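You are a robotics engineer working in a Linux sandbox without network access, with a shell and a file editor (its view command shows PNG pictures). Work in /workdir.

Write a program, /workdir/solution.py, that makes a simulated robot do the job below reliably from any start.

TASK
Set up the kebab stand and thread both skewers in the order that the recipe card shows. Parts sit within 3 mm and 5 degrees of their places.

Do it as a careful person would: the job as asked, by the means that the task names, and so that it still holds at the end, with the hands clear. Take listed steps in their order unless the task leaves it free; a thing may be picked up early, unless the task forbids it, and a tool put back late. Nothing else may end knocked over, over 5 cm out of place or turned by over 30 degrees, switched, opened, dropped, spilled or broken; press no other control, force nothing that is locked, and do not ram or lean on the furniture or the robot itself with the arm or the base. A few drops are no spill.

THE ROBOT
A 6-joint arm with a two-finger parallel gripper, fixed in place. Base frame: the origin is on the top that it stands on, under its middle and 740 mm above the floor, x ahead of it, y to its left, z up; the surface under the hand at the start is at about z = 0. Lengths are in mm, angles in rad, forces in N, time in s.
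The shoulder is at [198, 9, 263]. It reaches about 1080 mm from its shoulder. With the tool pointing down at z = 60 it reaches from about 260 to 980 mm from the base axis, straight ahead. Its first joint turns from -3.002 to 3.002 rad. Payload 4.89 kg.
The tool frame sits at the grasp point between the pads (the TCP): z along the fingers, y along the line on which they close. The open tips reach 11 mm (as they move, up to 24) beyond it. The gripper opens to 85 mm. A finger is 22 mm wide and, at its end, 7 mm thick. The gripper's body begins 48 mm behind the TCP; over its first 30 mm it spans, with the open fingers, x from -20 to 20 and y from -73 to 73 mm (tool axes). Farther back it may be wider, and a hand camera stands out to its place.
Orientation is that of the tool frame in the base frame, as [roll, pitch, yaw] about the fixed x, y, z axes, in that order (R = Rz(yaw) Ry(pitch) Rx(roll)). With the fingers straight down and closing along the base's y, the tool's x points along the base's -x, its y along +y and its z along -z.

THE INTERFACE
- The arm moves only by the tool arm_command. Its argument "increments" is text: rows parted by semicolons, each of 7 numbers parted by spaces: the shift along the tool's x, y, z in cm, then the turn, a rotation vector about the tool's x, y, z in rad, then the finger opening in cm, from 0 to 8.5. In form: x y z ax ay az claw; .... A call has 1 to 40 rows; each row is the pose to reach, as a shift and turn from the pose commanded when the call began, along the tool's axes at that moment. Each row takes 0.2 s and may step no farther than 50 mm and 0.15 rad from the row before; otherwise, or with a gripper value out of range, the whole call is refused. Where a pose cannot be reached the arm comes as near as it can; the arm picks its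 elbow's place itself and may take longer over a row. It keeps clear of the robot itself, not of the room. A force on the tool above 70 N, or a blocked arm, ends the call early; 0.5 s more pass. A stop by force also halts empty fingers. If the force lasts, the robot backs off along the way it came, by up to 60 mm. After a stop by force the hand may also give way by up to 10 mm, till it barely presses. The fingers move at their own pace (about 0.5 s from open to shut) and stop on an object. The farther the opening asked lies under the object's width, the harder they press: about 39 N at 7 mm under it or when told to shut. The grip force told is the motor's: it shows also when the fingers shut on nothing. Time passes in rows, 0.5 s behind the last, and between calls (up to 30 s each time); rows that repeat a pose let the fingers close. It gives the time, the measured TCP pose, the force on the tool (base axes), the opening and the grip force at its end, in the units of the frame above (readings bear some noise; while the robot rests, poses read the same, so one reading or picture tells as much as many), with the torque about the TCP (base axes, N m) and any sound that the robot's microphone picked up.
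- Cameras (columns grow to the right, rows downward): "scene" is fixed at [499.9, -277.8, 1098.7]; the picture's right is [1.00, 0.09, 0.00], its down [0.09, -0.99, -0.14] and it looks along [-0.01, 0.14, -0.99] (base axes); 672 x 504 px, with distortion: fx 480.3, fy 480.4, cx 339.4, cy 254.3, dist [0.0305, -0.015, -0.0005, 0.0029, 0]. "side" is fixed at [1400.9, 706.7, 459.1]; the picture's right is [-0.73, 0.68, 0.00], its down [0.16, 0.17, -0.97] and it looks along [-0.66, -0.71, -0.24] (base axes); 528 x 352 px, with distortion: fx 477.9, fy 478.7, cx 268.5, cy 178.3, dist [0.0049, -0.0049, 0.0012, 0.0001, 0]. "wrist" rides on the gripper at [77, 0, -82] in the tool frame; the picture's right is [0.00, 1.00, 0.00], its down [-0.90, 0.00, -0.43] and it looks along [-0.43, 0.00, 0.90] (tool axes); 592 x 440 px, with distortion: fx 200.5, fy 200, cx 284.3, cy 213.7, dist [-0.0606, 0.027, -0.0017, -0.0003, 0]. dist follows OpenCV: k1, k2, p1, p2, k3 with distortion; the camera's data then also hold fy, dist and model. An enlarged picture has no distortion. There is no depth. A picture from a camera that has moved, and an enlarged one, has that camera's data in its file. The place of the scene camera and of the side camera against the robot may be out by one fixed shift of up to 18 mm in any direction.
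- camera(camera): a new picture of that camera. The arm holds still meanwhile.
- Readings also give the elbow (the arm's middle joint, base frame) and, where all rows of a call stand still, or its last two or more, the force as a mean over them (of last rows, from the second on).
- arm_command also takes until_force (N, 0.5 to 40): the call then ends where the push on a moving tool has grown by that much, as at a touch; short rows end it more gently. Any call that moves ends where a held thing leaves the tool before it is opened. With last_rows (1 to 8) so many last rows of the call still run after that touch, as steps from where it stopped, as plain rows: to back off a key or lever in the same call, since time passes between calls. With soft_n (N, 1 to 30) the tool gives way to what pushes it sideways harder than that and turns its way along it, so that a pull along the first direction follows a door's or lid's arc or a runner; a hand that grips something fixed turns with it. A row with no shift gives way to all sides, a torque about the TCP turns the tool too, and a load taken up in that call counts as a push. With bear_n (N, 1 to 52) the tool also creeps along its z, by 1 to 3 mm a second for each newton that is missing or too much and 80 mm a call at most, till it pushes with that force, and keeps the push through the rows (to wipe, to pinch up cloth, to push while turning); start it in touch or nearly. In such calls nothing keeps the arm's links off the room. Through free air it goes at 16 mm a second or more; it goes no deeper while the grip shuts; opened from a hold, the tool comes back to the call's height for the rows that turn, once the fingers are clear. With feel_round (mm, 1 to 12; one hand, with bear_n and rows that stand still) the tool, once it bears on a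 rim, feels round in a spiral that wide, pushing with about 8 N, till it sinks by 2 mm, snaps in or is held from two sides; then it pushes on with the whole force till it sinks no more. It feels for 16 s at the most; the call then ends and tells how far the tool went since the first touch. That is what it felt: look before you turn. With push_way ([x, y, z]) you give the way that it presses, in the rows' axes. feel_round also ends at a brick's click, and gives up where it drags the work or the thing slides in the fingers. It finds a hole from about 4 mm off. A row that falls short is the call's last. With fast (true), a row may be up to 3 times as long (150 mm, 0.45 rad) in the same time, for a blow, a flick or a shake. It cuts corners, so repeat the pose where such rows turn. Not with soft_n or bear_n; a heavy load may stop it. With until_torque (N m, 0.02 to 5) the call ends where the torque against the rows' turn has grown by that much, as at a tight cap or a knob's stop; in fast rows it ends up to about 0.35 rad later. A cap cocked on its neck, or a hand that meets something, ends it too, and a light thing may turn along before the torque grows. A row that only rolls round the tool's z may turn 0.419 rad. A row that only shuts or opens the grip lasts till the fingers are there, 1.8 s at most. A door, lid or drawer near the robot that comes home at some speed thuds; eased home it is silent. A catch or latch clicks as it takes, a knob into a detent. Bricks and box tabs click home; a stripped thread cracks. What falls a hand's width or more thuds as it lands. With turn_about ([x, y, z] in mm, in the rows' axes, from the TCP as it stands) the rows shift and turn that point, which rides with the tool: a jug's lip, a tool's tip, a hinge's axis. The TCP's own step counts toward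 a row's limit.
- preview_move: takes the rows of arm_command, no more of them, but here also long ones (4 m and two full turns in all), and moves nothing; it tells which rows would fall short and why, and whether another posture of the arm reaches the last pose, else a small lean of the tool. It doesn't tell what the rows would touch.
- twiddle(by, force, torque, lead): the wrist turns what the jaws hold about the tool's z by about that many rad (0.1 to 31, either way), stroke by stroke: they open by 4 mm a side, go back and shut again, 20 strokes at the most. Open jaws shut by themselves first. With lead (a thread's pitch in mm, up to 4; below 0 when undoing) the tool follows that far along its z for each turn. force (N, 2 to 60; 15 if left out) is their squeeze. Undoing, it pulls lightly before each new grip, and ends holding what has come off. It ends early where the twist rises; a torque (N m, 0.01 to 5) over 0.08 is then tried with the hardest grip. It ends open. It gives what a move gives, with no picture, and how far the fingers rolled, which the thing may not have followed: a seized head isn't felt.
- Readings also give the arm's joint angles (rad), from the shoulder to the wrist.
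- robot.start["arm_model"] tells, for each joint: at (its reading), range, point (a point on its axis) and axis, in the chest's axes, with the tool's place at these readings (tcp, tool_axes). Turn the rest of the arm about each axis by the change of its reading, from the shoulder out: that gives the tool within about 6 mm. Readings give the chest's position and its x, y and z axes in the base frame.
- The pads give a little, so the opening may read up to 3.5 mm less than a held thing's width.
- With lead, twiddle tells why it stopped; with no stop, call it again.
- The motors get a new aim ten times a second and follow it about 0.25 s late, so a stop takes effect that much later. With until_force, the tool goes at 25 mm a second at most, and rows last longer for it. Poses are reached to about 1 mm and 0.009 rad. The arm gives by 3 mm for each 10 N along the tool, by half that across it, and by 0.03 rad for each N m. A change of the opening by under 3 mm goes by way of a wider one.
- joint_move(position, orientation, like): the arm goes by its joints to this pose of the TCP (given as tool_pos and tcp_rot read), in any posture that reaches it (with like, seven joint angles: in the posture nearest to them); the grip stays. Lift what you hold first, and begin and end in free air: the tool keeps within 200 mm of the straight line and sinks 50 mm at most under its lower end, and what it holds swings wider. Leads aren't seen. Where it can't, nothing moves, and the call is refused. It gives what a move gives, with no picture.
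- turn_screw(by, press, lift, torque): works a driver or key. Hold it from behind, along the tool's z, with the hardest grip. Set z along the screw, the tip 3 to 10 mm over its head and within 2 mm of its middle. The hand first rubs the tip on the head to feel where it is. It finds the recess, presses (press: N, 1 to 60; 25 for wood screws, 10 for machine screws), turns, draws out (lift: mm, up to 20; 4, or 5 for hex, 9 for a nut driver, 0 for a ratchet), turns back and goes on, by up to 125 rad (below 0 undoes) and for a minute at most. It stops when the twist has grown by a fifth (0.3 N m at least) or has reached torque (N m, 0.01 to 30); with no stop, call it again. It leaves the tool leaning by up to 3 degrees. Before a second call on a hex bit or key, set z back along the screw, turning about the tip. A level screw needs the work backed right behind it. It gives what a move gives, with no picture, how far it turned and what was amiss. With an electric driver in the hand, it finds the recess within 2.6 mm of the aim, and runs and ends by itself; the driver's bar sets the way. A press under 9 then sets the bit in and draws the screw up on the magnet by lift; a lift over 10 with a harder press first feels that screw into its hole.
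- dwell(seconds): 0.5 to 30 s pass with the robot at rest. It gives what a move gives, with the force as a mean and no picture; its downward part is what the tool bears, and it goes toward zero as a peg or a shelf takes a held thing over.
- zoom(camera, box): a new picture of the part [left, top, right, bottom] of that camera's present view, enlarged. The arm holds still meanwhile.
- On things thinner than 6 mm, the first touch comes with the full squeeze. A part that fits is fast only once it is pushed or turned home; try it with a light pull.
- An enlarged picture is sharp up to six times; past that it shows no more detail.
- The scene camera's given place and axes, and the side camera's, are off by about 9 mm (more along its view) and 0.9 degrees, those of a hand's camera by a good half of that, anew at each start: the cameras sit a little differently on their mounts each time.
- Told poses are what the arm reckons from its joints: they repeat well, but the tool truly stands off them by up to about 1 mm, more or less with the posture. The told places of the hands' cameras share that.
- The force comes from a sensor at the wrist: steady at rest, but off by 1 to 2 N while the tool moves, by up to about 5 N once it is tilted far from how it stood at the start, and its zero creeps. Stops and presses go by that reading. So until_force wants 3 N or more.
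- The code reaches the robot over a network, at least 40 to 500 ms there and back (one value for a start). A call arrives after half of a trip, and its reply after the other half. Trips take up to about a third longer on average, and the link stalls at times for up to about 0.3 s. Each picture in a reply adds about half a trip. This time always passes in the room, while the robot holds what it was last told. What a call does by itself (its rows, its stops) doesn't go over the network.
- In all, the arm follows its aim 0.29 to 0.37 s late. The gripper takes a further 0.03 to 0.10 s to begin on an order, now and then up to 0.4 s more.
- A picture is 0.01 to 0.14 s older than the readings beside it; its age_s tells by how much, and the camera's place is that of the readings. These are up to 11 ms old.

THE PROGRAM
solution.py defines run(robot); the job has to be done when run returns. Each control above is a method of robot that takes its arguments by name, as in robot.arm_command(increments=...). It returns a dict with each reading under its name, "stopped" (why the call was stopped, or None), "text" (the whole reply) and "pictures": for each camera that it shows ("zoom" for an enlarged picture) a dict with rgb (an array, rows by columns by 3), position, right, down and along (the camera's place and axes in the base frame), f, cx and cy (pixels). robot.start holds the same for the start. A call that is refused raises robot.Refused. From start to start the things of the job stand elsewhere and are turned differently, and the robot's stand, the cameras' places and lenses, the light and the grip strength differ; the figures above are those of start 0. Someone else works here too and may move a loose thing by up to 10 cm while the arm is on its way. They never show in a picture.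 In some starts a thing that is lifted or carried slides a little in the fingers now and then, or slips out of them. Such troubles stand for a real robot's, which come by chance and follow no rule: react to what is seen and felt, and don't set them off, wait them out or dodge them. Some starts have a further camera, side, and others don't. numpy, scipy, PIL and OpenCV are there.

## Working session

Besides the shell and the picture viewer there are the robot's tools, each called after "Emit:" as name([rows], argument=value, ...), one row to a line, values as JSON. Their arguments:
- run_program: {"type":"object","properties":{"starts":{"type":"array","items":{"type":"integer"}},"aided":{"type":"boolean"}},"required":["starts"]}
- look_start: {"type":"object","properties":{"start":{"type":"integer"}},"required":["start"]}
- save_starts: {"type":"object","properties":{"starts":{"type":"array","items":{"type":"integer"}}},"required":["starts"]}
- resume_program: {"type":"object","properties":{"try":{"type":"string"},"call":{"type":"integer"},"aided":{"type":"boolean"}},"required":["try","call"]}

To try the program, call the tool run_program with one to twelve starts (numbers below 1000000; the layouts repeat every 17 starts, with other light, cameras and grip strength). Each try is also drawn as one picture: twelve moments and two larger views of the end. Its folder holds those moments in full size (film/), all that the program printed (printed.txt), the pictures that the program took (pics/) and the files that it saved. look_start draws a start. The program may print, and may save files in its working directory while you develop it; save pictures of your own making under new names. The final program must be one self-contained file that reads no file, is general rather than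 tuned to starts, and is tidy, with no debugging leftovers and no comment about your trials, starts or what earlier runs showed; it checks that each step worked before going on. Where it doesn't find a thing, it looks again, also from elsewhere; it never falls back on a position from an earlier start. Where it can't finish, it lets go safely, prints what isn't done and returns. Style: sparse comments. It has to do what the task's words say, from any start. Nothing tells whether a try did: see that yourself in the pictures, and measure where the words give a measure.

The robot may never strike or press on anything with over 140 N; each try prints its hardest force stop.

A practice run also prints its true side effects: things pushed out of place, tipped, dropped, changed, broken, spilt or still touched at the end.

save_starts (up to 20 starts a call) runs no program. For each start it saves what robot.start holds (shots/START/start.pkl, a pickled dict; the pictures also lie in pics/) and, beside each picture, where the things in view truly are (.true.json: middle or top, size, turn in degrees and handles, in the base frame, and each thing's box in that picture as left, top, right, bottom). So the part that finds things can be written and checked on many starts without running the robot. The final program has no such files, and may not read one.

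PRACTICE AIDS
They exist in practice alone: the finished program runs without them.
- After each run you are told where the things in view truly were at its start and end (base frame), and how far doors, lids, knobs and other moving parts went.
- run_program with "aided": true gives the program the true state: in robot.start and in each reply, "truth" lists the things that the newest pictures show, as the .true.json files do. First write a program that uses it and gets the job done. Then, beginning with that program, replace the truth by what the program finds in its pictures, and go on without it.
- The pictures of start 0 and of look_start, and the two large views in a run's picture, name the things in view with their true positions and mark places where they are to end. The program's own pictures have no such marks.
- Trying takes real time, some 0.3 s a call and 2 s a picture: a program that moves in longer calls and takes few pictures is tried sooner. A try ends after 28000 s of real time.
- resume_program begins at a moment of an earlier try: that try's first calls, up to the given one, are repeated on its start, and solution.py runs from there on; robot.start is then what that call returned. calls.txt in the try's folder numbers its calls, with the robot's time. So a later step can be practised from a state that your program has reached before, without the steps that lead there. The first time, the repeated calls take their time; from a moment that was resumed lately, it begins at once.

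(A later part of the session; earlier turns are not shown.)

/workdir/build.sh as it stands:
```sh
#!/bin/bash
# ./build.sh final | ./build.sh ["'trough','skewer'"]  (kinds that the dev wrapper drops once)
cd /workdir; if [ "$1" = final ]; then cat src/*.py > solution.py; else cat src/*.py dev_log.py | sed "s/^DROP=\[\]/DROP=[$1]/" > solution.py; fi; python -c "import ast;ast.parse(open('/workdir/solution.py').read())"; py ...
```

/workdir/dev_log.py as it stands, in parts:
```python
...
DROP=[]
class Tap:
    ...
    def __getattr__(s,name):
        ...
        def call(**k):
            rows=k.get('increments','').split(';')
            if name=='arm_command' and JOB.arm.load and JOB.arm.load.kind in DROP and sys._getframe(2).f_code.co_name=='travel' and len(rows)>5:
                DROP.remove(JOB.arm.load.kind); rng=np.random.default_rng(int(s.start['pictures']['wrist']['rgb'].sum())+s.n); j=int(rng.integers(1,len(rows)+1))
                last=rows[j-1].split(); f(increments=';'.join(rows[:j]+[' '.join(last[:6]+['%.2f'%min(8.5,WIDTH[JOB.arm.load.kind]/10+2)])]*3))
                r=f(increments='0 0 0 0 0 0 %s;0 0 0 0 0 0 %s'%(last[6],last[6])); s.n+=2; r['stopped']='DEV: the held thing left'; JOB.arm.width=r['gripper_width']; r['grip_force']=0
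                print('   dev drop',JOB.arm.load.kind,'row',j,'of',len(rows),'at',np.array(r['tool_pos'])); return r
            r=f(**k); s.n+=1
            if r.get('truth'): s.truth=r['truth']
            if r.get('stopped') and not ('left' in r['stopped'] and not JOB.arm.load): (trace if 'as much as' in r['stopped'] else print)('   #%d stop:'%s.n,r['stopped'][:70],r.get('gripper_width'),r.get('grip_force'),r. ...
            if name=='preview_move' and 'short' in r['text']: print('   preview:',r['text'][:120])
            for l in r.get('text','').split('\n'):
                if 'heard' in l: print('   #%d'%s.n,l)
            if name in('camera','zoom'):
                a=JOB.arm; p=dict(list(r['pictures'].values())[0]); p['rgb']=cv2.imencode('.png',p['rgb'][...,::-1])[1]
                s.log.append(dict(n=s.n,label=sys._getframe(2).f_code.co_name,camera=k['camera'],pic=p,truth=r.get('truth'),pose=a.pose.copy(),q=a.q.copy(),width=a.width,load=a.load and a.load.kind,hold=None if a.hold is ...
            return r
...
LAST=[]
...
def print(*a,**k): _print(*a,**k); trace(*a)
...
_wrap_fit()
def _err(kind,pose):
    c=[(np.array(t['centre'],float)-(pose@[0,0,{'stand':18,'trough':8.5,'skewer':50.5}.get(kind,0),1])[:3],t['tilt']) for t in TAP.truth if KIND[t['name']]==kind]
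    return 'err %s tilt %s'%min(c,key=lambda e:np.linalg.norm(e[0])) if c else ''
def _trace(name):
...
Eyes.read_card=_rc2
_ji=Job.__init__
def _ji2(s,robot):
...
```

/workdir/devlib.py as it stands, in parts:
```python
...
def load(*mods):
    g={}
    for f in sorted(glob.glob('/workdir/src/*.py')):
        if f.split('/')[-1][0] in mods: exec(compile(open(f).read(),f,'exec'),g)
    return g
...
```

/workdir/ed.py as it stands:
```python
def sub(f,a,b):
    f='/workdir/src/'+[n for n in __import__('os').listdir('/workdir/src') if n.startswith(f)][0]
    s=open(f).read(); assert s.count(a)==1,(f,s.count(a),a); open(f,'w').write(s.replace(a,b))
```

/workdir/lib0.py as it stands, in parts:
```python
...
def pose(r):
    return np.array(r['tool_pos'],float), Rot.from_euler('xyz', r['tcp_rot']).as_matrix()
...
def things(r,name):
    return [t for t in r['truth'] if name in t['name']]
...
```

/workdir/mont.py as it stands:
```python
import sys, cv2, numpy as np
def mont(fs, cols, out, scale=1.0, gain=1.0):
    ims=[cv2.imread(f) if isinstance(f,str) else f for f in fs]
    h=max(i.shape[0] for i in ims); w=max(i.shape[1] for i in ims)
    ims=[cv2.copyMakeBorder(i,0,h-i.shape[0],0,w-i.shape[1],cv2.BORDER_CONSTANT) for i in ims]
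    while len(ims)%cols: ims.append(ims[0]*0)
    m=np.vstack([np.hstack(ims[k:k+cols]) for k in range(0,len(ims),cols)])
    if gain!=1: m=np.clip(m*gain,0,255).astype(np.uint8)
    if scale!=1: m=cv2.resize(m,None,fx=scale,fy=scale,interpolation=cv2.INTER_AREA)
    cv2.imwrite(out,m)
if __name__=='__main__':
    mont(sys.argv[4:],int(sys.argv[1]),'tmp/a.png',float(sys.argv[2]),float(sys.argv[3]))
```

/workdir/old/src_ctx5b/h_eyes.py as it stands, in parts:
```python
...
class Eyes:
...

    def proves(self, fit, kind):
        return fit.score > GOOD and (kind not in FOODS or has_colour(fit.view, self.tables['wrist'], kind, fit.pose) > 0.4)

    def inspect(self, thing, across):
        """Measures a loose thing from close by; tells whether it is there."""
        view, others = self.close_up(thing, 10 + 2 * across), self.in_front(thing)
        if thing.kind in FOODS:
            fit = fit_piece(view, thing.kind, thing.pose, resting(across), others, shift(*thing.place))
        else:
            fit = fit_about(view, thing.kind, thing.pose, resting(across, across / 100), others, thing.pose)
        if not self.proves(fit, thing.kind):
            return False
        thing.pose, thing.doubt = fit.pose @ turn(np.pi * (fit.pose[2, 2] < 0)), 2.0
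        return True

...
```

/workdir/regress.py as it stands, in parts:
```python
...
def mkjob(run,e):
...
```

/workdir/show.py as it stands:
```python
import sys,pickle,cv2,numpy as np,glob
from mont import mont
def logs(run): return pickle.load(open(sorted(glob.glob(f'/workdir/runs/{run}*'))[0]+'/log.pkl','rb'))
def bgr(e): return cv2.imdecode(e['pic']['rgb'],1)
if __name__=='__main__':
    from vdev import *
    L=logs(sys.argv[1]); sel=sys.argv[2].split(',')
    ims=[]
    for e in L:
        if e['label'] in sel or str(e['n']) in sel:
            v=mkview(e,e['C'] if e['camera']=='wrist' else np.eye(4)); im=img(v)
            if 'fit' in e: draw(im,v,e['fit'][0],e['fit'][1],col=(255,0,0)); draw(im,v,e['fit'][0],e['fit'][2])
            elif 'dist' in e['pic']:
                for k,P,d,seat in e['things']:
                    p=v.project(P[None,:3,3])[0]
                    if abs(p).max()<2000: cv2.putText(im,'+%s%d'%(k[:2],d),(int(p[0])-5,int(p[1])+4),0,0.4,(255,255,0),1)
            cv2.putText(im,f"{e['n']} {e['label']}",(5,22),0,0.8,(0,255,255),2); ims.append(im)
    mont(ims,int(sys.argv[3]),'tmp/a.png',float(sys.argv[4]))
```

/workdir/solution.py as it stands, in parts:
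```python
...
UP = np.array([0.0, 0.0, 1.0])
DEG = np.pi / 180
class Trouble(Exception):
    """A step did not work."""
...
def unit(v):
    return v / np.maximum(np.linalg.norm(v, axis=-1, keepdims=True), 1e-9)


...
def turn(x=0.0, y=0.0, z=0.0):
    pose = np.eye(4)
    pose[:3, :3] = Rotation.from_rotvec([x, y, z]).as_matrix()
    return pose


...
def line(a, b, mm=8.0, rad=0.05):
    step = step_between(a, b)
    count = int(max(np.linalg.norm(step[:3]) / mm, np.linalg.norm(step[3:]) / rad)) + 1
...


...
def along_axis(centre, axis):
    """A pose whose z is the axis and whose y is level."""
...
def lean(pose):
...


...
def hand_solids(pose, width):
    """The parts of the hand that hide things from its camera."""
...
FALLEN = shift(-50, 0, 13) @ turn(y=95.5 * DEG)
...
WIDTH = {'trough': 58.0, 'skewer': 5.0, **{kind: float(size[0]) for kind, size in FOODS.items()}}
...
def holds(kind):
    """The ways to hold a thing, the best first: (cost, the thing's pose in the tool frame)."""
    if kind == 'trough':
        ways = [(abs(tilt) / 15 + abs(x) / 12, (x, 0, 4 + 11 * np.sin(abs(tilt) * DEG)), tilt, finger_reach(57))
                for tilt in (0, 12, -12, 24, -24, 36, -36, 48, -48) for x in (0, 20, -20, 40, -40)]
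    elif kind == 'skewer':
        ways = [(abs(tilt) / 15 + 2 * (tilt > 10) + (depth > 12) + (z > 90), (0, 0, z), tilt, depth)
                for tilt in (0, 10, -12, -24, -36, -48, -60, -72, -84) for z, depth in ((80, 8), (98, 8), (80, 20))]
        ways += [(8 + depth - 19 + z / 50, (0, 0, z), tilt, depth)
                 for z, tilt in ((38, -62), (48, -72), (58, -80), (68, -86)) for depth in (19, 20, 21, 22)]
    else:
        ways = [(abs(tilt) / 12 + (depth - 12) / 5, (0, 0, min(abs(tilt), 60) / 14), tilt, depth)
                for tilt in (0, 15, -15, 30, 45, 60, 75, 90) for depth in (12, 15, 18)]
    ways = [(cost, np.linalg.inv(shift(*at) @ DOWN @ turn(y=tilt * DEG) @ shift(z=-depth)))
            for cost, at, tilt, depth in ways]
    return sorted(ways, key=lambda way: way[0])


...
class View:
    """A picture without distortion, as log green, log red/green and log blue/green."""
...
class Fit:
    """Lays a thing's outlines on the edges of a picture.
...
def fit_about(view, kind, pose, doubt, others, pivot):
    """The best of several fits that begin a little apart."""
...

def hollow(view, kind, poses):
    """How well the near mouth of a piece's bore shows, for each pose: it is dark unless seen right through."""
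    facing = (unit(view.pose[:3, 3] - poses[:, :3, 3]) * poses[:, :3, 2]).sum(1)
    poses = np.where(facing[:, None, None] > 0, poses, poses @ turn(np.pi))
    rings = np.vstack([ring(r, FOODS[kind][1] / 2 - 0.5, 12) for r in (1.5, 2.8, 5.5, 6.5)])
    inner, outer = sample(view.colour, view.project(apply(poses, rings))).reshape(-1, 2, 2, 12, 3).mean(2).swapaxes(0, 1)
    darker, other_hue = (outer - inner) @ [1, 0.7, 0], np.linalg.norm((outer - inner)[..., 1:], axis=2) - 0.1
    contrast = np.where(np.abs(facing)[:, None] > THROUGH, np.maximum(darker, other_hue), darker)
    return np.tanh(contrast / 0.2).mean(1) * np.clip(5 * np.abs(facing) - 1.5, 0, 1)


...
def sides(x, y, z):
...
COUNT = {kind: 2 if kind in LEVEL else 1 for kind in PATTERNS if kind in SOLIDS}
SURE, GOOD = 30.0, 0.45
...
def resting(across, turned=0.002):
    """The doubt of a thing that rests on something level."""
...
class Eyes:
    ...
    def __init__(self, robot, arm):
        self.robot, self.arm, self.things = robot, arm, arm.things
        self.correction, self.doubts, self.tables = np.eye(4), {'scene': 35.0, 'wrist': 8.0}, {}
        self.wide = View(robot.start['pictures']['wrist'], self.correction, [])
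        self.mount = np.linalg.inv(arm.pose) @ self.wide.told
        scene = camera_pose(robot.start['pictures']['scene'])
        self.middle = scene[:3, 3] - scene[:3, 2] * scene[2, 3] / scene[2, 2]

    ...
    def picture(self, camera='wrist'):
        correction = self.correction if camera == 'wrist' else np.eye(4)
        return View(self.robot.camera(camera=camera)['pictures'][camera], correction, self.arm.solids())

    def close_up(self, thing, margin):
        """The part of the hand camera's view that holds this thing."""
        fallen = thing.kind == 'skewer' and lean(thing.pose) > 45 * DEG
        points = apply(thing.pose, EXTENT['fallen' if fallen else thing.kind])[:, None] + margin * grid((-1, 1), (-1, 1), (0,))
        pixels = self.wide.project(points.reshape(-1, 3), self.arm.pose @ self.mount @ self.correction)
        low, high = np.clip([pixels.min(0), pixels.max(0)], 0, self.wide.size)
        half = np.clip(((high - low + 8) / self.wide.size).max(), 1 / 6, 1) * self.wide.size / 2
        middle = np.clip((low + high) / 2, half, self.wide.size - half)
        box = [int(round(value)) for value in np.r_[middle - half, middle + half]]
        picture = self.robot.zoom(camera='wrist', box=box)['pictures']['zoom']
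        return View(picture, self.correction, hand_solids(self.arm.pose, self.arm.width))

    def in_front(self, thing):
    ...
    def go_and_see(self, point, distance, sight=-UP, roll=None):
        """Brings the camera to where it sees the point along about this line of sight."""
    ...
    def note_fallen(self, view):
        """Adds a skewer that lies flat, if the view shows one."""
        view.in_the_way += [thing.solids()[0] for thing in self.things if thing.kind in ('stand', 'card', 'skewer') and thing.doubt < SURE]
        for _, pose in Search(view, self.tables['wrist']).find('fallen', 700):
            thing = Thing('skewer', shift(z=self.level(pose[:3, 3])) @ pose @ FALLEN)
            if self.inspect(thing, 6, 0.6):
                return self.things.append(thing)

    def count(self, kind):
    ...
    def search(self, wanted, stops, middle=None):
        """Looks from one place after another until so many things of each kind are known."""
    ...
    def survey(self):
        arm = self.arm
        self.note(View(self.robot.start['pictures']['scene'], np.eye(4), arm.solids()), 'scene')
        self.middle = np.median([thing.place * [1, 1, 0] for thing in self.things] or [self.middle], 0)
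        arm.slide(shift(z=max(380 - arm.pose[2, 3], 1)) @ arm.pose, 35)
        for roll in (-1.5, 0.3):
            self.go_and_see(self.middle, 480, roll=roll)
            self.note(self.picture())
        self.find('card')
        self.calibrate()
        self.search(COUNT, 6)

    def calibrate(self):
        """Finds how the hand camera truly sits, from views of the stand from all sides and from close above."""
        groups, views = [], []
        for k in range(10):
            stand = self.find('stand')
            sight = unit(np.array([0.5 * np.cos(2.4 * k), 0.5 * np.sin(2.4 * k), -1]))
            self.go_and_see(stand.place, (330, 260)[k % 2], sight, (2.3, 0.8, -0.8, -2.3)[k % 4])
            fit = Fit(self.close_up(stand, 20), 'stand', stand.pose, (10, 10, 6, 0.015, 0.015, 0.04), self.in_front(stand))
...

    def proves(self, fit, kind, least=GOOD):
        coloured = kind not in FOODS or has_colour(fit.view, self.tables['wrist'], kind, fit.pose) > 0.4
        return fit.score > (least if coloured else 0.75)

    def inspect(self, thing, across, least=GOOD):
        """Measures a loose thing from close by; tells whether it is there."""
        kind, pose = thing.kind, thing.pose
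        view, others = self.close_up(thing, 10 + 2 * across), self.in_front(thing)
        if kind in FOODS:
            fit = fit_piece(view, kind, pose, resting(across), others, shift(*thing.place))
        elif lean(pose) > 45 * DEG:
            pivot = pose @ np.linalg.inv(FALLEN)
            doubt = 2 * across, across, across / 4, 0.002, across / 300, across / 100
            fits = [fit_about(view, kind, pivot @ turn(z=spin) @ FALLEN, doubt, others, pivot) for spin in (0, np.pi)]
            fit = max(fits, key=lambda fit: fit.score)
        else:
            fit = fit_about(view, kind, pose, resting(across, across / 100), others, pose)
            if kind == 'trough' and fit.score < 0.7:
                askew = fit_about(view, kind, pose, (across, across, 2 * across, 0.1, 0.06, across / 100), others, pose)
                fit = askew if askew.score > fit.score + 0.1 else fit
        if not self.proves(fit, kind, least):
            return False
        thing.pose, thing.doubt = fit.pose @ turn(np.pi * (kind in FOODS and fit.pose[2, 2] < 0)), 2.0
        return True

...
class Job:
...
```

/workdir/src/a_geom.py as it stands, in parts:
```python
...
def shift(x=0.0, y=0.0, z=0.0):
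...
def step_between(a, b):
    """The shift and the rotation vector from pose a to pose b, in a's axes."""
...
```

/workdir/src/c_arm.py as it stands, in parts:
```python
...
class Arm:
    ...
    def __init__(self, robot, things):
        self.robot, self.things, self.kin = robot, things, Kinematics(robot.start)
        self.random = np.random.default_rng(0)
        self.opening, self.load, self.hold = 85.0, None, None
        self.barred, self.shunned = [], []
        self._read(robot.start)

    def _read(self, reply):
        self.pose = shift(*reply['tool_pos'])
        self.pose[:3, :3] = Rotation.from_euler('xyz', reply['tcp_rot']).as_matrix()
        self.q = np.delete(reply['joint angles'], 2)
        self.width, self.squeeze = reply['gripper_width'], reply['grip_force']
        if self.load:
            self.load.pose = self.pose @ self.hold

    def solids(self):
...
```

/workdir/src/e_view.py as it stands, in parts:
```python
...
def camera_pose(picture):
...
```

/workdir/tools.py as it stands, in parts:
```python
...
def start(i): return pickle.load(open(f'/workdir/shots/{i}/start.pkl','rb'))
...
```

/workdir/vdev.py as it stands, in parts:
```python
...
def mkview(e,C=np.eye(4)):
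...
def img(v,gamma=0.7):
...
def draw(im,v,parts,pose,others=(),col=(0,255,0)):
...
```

```bash
cd /workdir && cat > tmp/t30.py <<'E'
import sys; sys.path.insert(0,'/workdir')
from vdev import *
L=logs('021_start43'); M=None
for e in L[:40]:
    if e['camera']!='wrist': continue
    m=np.linalg.inv(e['pose'])@camera_pose(e['pic'])
    M=m if M is None else M
    print(e['n'],e['label'],step_between(M,m)*[1,1,1,57,57,57],e['pic'].get('age_s'))
print(L[3]['pic'].keys())
E
python tmp/t30.py; head -30 runs/021_start43/calls.txt; ls runs/021_start43 runs/021_start43/pics | head -30; python -c "
import pickle;d=pickle.load(open('shots/1/start.pkl','rb'));print(d.keys())"
```

```text
3 survey [0. 0. 0. 0. 0. 0.] 0.042
5 survey [-1.86 -0.74 -0.36  0.1   0.01 -0.09] 0.029
7 calibrate [-2.81  0.91 -0.07  0.1  -0.01 -0.19] 0.043
8 calibrate [-2.67  0.91 -0.05  0.1  -0.03 -0.24] 0.035
10 calibrate [-2.78  0.15  0.09  0.09  0.06 -0.09] 0.027
12 calibrate [-0.26  0.28  0.47  0.01  0.06 -0.05] 0.046
13 calibrate [-0.32  0.06  0.47 -0.01  0.06 -0.01] 0.028
15 calibrate [-1.64  1.58  0.37  0.03  0.15  0.05] 0.019
17 _rolled_fits [-0.96  1.35  0.44  0.11  0.03 -0.17] 0.039
19 _rolled_fits [-1.27 -0.82 -0.33 -0.02 -0.04 -0.09] 0.031
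21 _rolled_fits [-2.7   0.76  0.02  0.04 -0.01 -0.19] 0.019
23 search [-1.22 -0.13 -0.18  0.17 -0.08 -0.01] 0.051
25 read_card [-2.63 -0.28 -0.41  0.03  0.1  -0.12] 0.043
27 take [-0.63 -0.38 -0.43  0.2  -0.13 -0.15] 0.031
28 inspect [-0.63 -0.34 -0.52  0.2  -0.14 -0.13] 0.022
31 inspect [-0.62 -0.69 -0.34 -0.   -0.06 -0.08] 0.042
35 inspect_load [-0.69 -0.25 -0.35  0.01 -0.06 -0.08] 0.023
37 inspect_load [-0.57  0.2  -0.34  0.06 -0.   -0.08] 0.036
38 inspect_stand [-0.57  0.2  -0.34  0.08  0.   -0.08] 0.043
43 sits [-0.73 -0.08  0.02  0.09 -0.01 -0.09] 0.035
45 take [-1.16 -0.76  0.6   0.11  0.01 -0.02] 0.042
46 inspect [-1.06 -0.86  0.88  0.08  0.   -0.02] 0.036
49 inspect [-0.89 -0.44 -0.35  0.06 -0.03 -0.05] 0.028
53 inspect_load [-1.16 -0.53 -0.17  0.12  0.07 -0.06] 0.036
56 inspect_load [-2.51  0.17  0.44 -0.01  0.   -0.07] 0.023
57 inspect_stand [-2.6   0.2   0.45 -0.01 -0.01 -0.1 ] 0.028
62 sits [-2.61  0.03  0.06  0.07  0.01 -0.13] 0.038
65 take [-2.25 -0.19  0.03  0.03 -0.07 -0.05] 0.037
66 inspect [-2.13 -0.29  0.1   0.03 -0.11 -0.04] 0.045
69 inspect [-2.35 -0.25 -0.27  0.    0.   -0.12] 0.05
73 inspect_load [-2.28 -0.02 -0.31  0.05  0.01 -0.11] 0.032
76 inspect_load [-2.51  0.38 -0.03  0.06  0.07 -0.02] 0.021
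77 inspect_stand [-2.61  0.41 -0.03  0.05  0.06 -0.03] 0.029
82 sits [-2.83  0.32  0.29  0.    0.   -0.1 ] 0.025
84 take [-3.    0.2  -0.08  0.03  0.07 -0.07] 0.023
85 inspect [-2.96  0.24  0.05  0.04  0.08 -0.07] 0.051
88 inspect [-2.53  0.07  0.18  0.03 -0.03 -0.17] 0.047
91 inspect_load [-2.46  0.37 -0.    0.04 -0.04 -0.18] 0.045
93 inspect_load [-2.35  0.47  0.18  0.    0.03 -0.08] 0.046
94 inspect_stand [-2.29  0.4   0.15 -0.    0.03 -0.1 ] 0.019
dict_keys(['position', 'right', 'down', 'along', 'f', 'cx', 'cy', 'fy', 'dist', 'model', 'age_s', 'rgb'])
1 3.3 s arm_command
2 8.4 s arm_command
3 8.6 s camera
4 13.8 s arm_command
5 14.0 s camera
6 18.4 s arm_command
7 18.6 s zoom
8 19.0 s camera
9 22.9 s arm_command
10 23.1 s zoom
11 29.0 s arm_command
12 29.3 s zoom
13 29.6 s camera
14 34.3 s arm_command
15 34.5 s zoom
16 38.7 s arm_command
17 39.0 s zoom
18 43.6 s arm_command
19 43.8 s zoom
20 48.4 s arm_command
21 48.7 s zoom
22 53.4 s arm_command
23 53.6 s camera
24 57.6 s arm_command
25 57.9 s zoom
26 61.2 s arm_command
27 61.6 s camera
28 62.7 s zoom
29 64.1 s arm_command
30 66.9 s arm_command
runs/021_start43:
calls.txt
film
film.png
log.pkl
pics
printed.txt
solution.py
trace.txt

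runs/021_start43/pics:
000_scene.json
000_scene.png
000_side.json
000_side.png
000_wrist.json
000_wrist.png
004_wrist.json
004_wrist.png
007_wrist.json
007_wrist.png
009_zoom.json
009_zoom.png
010_wrist.json
010_wrist.png
013_zoom.json
013_zoom.png
016_zoom.json
016_zoom.png
017_wrist.json
dict_keys(['stopped', 'text', 'clock', 'tool_pos', 'tcp_rot', 'contact_force', 'torque', 'gripper_width', 'grip_force', 'joint angles', 'elbow', 'chest position', 'chest axes', 'pictures', 'arm_model'])
```

```bash
cd /workdir && cat > tmp/t30.py <<'E'
import sys; sys.path.insert(0,'/workdir')
from vdev import *
for run in ('021_start43','021_start46','021_start39','019_start45','018_start0'):
    L=[e for e in logs(run) if e['camera']=='wrist']
    A=np.vstack([np.hstack([e['pose'][:3,:3],np.eye(3)]) for e in L]); b=np.concatenate([np.array(e['pic']['position'])-e['pose'][:3,3] for e in L])
    x=np.linalg.lstsq(A,b,rcond=None)[0]; r=(A@x-b).reshape(-1,3)
    x0=np.linalg.lstsq(A[:,:3],b,rcond=None)[0]; r0=(A[:,:3]@x0-b).reshape(-1,3)
    print(run,'m',x[:3],'b',x[3:],'res',r.std(0),'| no b',x0,r0.std(0))
    from tools import start
    s=start(int(run.split('start')[1])); P=shift(*s['tool_pos']); P[:3,:3]=Rotation.from_euler('xyz',s['tcp_rot']).as_matrix()
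    print('   start mount',(np.linalg.inv(P)@camera_pose(s['pictures']['wrist']))[:3,3])
    if run=='021_start43':
        for e,rr in list(zip(L,r0))[:30]: print('     ',e['n'],e['label'],rr,e['pose'][:3,3],e['q'])
E
python tmp/t30.py
```

```text
021_start43 m [ 76.89   0.04 -81.4 ] b [-0.73 -0.93  0.05] res [0.22 0.24 0.25] | no b [ 77.49  -0.12 -81.42] [0.41 0.42 0.3 ]
   start mount [ 77.76  -1.09 -81.35]
      3 survey [1.17 1.19 0.03] [307.8 549.9 389.5] [ 0.93  0.24  1.45  1.68  1.57 -1.52]
      5 survey [0.41 0.6  0.02] [282.4 551.4 389.4] [0.96 0.21 1.48 1.69 1.57 0.26]
      7 calibrate [ 0.15  1.47 -0.4 ] [ 33.7 417.5 237.7] [ 1.46 -0.05  2.21  2.2   1.82  2.15]
      8 calibrate [ 0.05  1.37 -0.4 ] [ 33.7 417.5 237.7] [ 1.46 -0.05  2.21  2.2   1.82  2.15]
      10 calibrate [0.19 1.1  0.29] [190.  378.6 137.4] [0.59 0.09 2.41 2.26 1.1  0.88]
      12 calibrate [1.26 0.86 0.32] [ 20.2 540.8 203.9] [ 1.52  0.49  1.55  1.59  1.85 -0.87]
      13 calibrate [1.06 0.96 0.32] [ 20.2 540.8 203.9] [ 1.52  0.49  1.55  1.59  1.85 -0.87]
      15 calibrate [1.23 1.08 0.58] [ -1.8 368.9 137.3] [ 1.68  0.16  2.57  2.96  2.05 -2.22]
      17 _rolled_fits [ 1.39  0.95 -0.15] [ 91.8 427.8  79.4] [ 1.18  0.3   2.36  2.65  1.57 -2.13]
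      19 _rolled_fits [0.63 0.57 0.09] [ 91.3 428.2  79.2] [ 1.18  0.3   2.36  2.67  1.57 -0.04]
      21 _rolled_fits [ 0.28  1.3  -0.28] [ 91.7 428.4  79.5] [1.18 0.3  2.36 2.66 1.57 2.06]
      23 search [ 0.41 -0.18 -0.09] [337.4 202.2 350.5] [ 0.35 -0.25  2.    1.55  1.74 -0.69]
      25 read_card [ 0.07  1.01 -0.21] [362.4 404.5 413.3] [ 0.84 -0.12  1.94  2.18  1.96  0.43]
      27 take [ 1.07  0.29 -0.19] [301.1 476.7  93.3] [ 0.85  0.44  2.06  2.5   1.57 -0.62]
      28 inspect [ 1.07  0.29 -0.29] [301.1 476.7  93.3] [ 0.85  0.44  2.06  2.5   1.57 -0.62]
      31 inspect [1.1  0.53 0.02] [299.9 478.3  24.8] [ 0.85  0.59  2.07  2.67  1.57 -0.61]
      35 inspect_load [ 1.    0.16 -0.18] [299.6 478.   74.8] [ 0.85  0.48  2.06  2.54  1.57 -0.62]
      37 inspect_load [ 1.07  0.26 -0.36] [ 92.5 429.5  72. ] [ 1.18  0.33  2.36  2.69  1.57 -0.78]
      38 inspect_stand [ 1.07  0.26 -0.36] [ 92.5 429.5  72. ] [ 1.18  0.33  2.36  2.69  1.57 -0.78]
      43 sits [0.88 0.29 0.09] [ 92.8 427.7 106.8] [ 1.18  0.22  2.35  2.58  1.57 -0.78]
      45 take [0.58 0.36 0.83] [296.8 126.7 183.9] [ 0.13 -0.36  2.57  2.15  1.74 -1.26]
      46 inspect [0.68 0.36 1.13] [296.8 126.7 183.9] [ 0.13 -0.36  2.57  2.15  1.74 -1.26]
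      49 inspect [ 0.83  0.26 -0.17] [296.  126.7 113.8] [ 0.13 -0.12  2.68  2.5   1.74 -1.25]
      53 inspect_load [0.57 0.34 0.03] [295.6 126.7 163.7] [ 0.14 -0.31  2.61  2.24  1.74 -1.25]
      56 inspect_load [-0.13  0.93  0.43] [110.9 381.2 157.1] [ 0.97 -0.03  2.42  2.35  1.41  1.28]
      57 inspect_stand [-0.13  1.03  0.43] [110.9 381.2 157.1] [ 0.97 -0.03  2.42  2.35  1.41  1.28]
      62 sits [0.14 0.95 0.11] [111.4 382.5 194.3] [ 0.97 -0.11  2.37  2.21  1.41  1.29]
      65 take [-0.05  0.58  0.13] [234.2 173.3 183.6] [ 0.2  -0.45  2.57  1.95  1.56  0.02]
      66 inspect [0.05 0.48 0.23] [234.2 173.3 183.6] [ 0.2  -0.45  2.57  1.95  1.56  0.02]
      69 inspect [ 0.08  0.71 -0.14] [233.8 174.1 113.5] [ 0.2  -0.22  2.7   2.31  1.56  0.03]
021_start46 m [ 76.89  -0.01 -81.36] b [-0.8  -0.09  0.16] res [0.21 0.21 0.2 ] | no b [ 77.4    0.17 -81.51] [0.36 0.34 0.22]
   start mount [ 77.34  -0.23 -81.35]
021_start39 m [ 76.92   0.03 -81.75] b [-0.11 -0.96 -0.24] res [0.22 0.28 0.28] | no b [ 76.67  -0.34 -81.53] [0.34 0.41 0.29]
   start mount [ 76.8   -0.88 -81.7 ]
019_start45 m [ 76.91   0.05 -81.54] b [ 0.74  0.71 -0.07] res [0.25 0.28 0.25] | no b [ 76.98  -0.08 -81.61] [0.28 0.29 0.25]
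   start mount [ 76.3    0.51 -81.3 ]
018_start0 m [ 76.87  -0.03 -81.51] b [ 1.19  0.01 -0.02] res [0.22 0.2  0.22] | no b [ 76.72  -0.44 -81.51] [0.34 0.37 0.22]
   start mount [ 75.9    0.02 -81.7 ]
```

```bash
cd /workdir && cat > tmp/e1.py <<'E'
import sys; sys.path.insert(0,'/workdir')
from ed import sub
import re
s=open('src/c_arm.py').read().replace('self._read(','self.read(').replace('def _read(','def read(')
open('src/c_arm.py','w').write(s)
sub('c',"""        self.barred, self.shunned = [], []
""","""        self.barred, self.shunned, self.offset = [], [], np.zeros(3)
""")
sub('c',"shift(*reply['tool_pos'])","shift(*reply['tool_pos'] + self.offset)")
sub('h',"""        correction = self.correction if camera == 'wrist' else np.eye(4)
        return View(self.robot.camera(camera=camera)['pictures'][camera], correction, self.arm.solids())
""","""        if camera == 'scene':
            return View(self.robot.camera(camera=camera)['pictures'][camera], np.eye(4), self.arm.solids())
        return self._view(self.robot.camera(camera=camera), camera, self.arm.solids())

    def _view(self, reply, name, in_the_way):
        self.arm.read(reply)
        view = View(reply['pictures'][name], self.correction, in_the_way)
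        self.pairs.append((self.arm.pose, view.told))
        return view
""")
sub('h',"""        picture = self.robot.zoom(camera='wrist', box=box)['pictures']['zoom']
        return View(picture, self.correction, hand_solids(self.arm.pose, self.arm.width))
""","""        return self._view(self.robot.zoom(camera='wrist', box=box), 'zoom', hand_solids(self.arm.pose, self.arm.width))
""")
sub('h',"self.correction, self.doubts, self.tables = np.eye(4), {'scene': 35.0, 'wrist': 8.0}, {}","self.correction, self.doubts, self.tables, self.pairs = np.eye(4), {'scene': 35.0, 'wrist': 8.0}, {}, []")
sub('h',"""        self.calibrate()
        self.search(COUNT, 6)
""","""        self.calibrate()
        self.align()
        self.search(COUNT, 6)

    def align(self):
        \"\"\"Takes out the level offset between the told places of the tool and of its camera.\"\"\"
        rows = np.vstack([np.hstack([tool[:3, :3], np.eye(3, 2)]) for tool, _ in self.pairs])
        gaps = np.concatenate([(camera - tool)[:3, 3] for tool, camera in self.pairs])
        self.arm.offset[:2] = np.linalg.lstsq(rows, gaps, rcond=None)[0][3:]
""")
sub('h',"""            if self.inspect(thing, 6, 0.6):
                return self.things.append(thing)
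""","""            if self.measure_fallen(thing):
                return self.things.append(thing)

    def measure_fallen(self, thing):
        \"\"\"Measures a lying skewer, which may rest on anything, from above and from both sides.\"\"\"
        views, others = [], [solid for other in self.things if other.kind != 'trough' and other.kind in WIDTH for solid in other.solids()]
        for side in (0, 0.55, -0.55):
            flat = thing.pose @ np.linalg.inv(FALLEN)
            self.go_and_see(flat[:3, 3], 250, unit(side * flat[:3, 1] - UP))
            views.append(self.close_up(thing, 25))
            fit = fit_fallen(views, thing.pose, others)
            if fit.score < GOOD:
                return False
            thing.pose, thing.doubt = fit.pose, 2.0
        return True
""")
sub('h',"""            pivot = pose @ np.linalg.inv(FALLEN)
            doubt = 2 * across, across, across / 4, 0.002, across / 300, across / 100
            fits = [fit_about(view, kind, pivot @ turn(z=spin) @ FALLEN, doubt, others, pivot) for spin in (0, np.pi)]
            fit = max(fits, key=lambda fit: fit.score)
""","""            fit = Fit(view, 'fallen', pose, resting(across, across / 100), others, pose @ np.linalg.inv(FALLEN))
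""")
sub('h',"""    def proves(self, fit, kind, least=GOOD):""","""    def proves(self, fit, kind):""")
sub('h',"(least if coloured","(GOOD if coloured")
sub('h',"def inspect(self, thing, across, least=GOOD):","def inspect(self, thing, across):")
sub('h',"self.proves(fit, kind, least)","self.proves(fit, kind)")
sub('f',"""def hollow(view""","""def fit_fallen(views, pose, others):
    \"\"\"Fits a lying skewer: first its height and line, then which way round it lies and where along that line.\"\"\"
    flat, eye = pose @ np.linalg.inv(FALLEN), views[0].pose[:3, 3]

    def best(pivots, doubt):
        fits = [Fit(views, 'fallen', pivot @ FALLEN, doubt, others, pivot) for pivot in pivots]
        return max(fits, key=lambda fit: fit.score)

    toward = unit(eye - flat[:3, 3])
    fit = best([shift(*far * toward) @ flat @ turn(y=pitch) for far in (-12, 0, 12, 24) for pitch in (-0.15, 0, 0.15)],
               (3, 6, 6, 0.002, 0.06, 0.05))
    middle = fit.pose @ shift(z=-FALLEN[0, 3])
    poses = [middle @ turn(y=flip) @ shift(z=FALLEN[0, 3] + along) for flip in (0, np.pi) for along in range(-24, 25, 6)]
    return best([along_axis(pose[:3, 3], pose[:3, 2]) @ np.linalg.inv(FALLEN) for pose in poses], (3, 1, 4, 0.002, 0.04, 0.01))


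def hollow(view""")
sub('d',"""        ways += [(8 + depth - 19 + z / 50, (0, 0, z), tilt, depth)
                 for z, tilt in ((38, -62), (48, -72), (58, -80), (68, -86)) for depth in (19, 20, 21, 22)]
""","""        ways += [(depth / 2 + z / 50 + 3 * (tilt > 0), (0, 0, z), tilt, depth) for depth in (16, 18, 19.5, 21)
                 for z, tilt in ((38, -62), (48, -72), (58, -80), (68, -86), (25, 65), (35, 78), (48, 90))]
""")
E
python tmp/e1.py && cat >> tmp/e2.py <<'E'
s=open('/workdir/dev_log.py').read()
s=s.replace("DROP=[]\n","DROP=[]\nSTOP=99\n")
s=s.replace("_ji=Job.__init__","""_fill=Job.fill
def _fill2(s,seat):
    if 11-len(s.open)>=STOP: raise Trouble('dev stop')
    return _fill(s,seat)
Job.fill=_fill2
_ff=fit_fallen
def fit_fallen(views,pose,others):
    f=_ff(views,pose,others); del LAST[:]; TAP.log[-1]['fit']=('fallen',pose.copy(),f.pose.copy(),f.score)
    print(' #%d fallen %d views %.2f/%d lean %.0f z %.0f %s'%(TAP.n,len(views),f.score,f.count,lean(f.pose)/DEG,f.pose[2,3],_err('skewer',f.pose))); return f
_ji=Job.__init__""")
s=s.replace("def _err(kind,pose):\n","def _err(kind,pose):\n    kind=kind.replace('fallen','skewer')\n")
s=s.replace("a=JOB.arm; p=dict(","a=JOB.arm; a.read(r); p=dict(")
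open('/workdir/dev_log.py','w').write(s)
s=open('/workdir/build.sh').read()
s=s.replace('''sed "s/^DROP=\\[\\]/DROP=[$1]/"''','''sed "s/^DROP=\\[\\]/DROP=[$1]/; s/^STOP=99/STOP=${2:-99}/"''')
open('/workdir/build.sh','w').write(s)
E
python tmp/e2.py; ./build.sh "'skewer'" 3; grep -n "^DROP\|^STOP" solution.py
cat > tmp/t23.py <<'E'
import sys; sys.path.insert(0,'/workdir')
from regress import *
ims=[]
def err(e,P):
    t=[t for t in e['truth'] if 'steel' in t['name'] and t['tilt']>45][0]
    return np.array(t['centre'])-(P@[0,0,50.5,1])[:3], t['tilt'], round(lean(P)/DEG)
for run,ns in (('022_start1',(69,90)),('022_start3',(72,104)),('022_start3',(83,128)),('022_start15',(116,147)),('022_start15',(128,144)),('022_start8',(66,87))):
    E=[e for e in logs(run) if e['n'] in ns]; V=[mkview(e,e['C']) for e in E]; job=mkjob(run,E[0])
    others=[s for t in job.arm.things if t.seat is not None and t.kind=='skewer' for s in t.solids()]
    t0=time.time()
    f1=fit_fallen(V[:1],E[0]['fit'][1],others); f=fit_fallen(V,f1.pose,others)
    print(run,ns,'base',np.linalg.norm(V[0].pose[:3,3]-V[1].pose[:3,3]).round(),'one %.2f'%f1.score,*err(E[0],f1.pose),'two %.2f'%f.score,*err(E[0],f.pose),'%.1fs'%(time.time()-t0))
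    ims.append(draw(img(V[1]),V[1],'fallen',f.pose))
mont(ims,3,'tmp/a.png',0.9)
E
python tmp/t23.py
```

```text
1628 solution.py
1551:DROP=['skewer']
1552:STOP=3
022_start1 (69, 90) base 200.0 one 0.40 [-20.21   9.29  26.57] 91 106 two 0.39 [-7.93 10.91 29.02] 91 107 1.3s
022_start3 (72, 104) base 202.0 one 0.51 [ 4.37  3.48 -3.92] 95 82 two 0.47 [ 3.17  1.32 -7.52] 95 87 1.2s
022_start3 (83, 128) base 473.0 one 0.51 [  3.22 -12.28 -18.93] 95 95 two 0.48 [ 3.76  1.44 -0.5 ] 95 96 1.0s
022_start15 (116, 147) base 365.0 one 0.66 [6.46 1.05 5.21] 106 104 two 0.58 [ 1.91  0.54 -0.12] 106 106 1.2s
022_start15 (128, 144) base 291.0 one 0.57 [18.45  3.89 20.56] 106 99 two 0.62 [1.72 1.05 0.13] 106 107 1.2s
022_start8 (66, 87) base 241.0 one 0.74 [ 2.29  0.21 22.83] 95 97 two 0.68 [0.21 0.82 4.58] 95 96 1.2s
```

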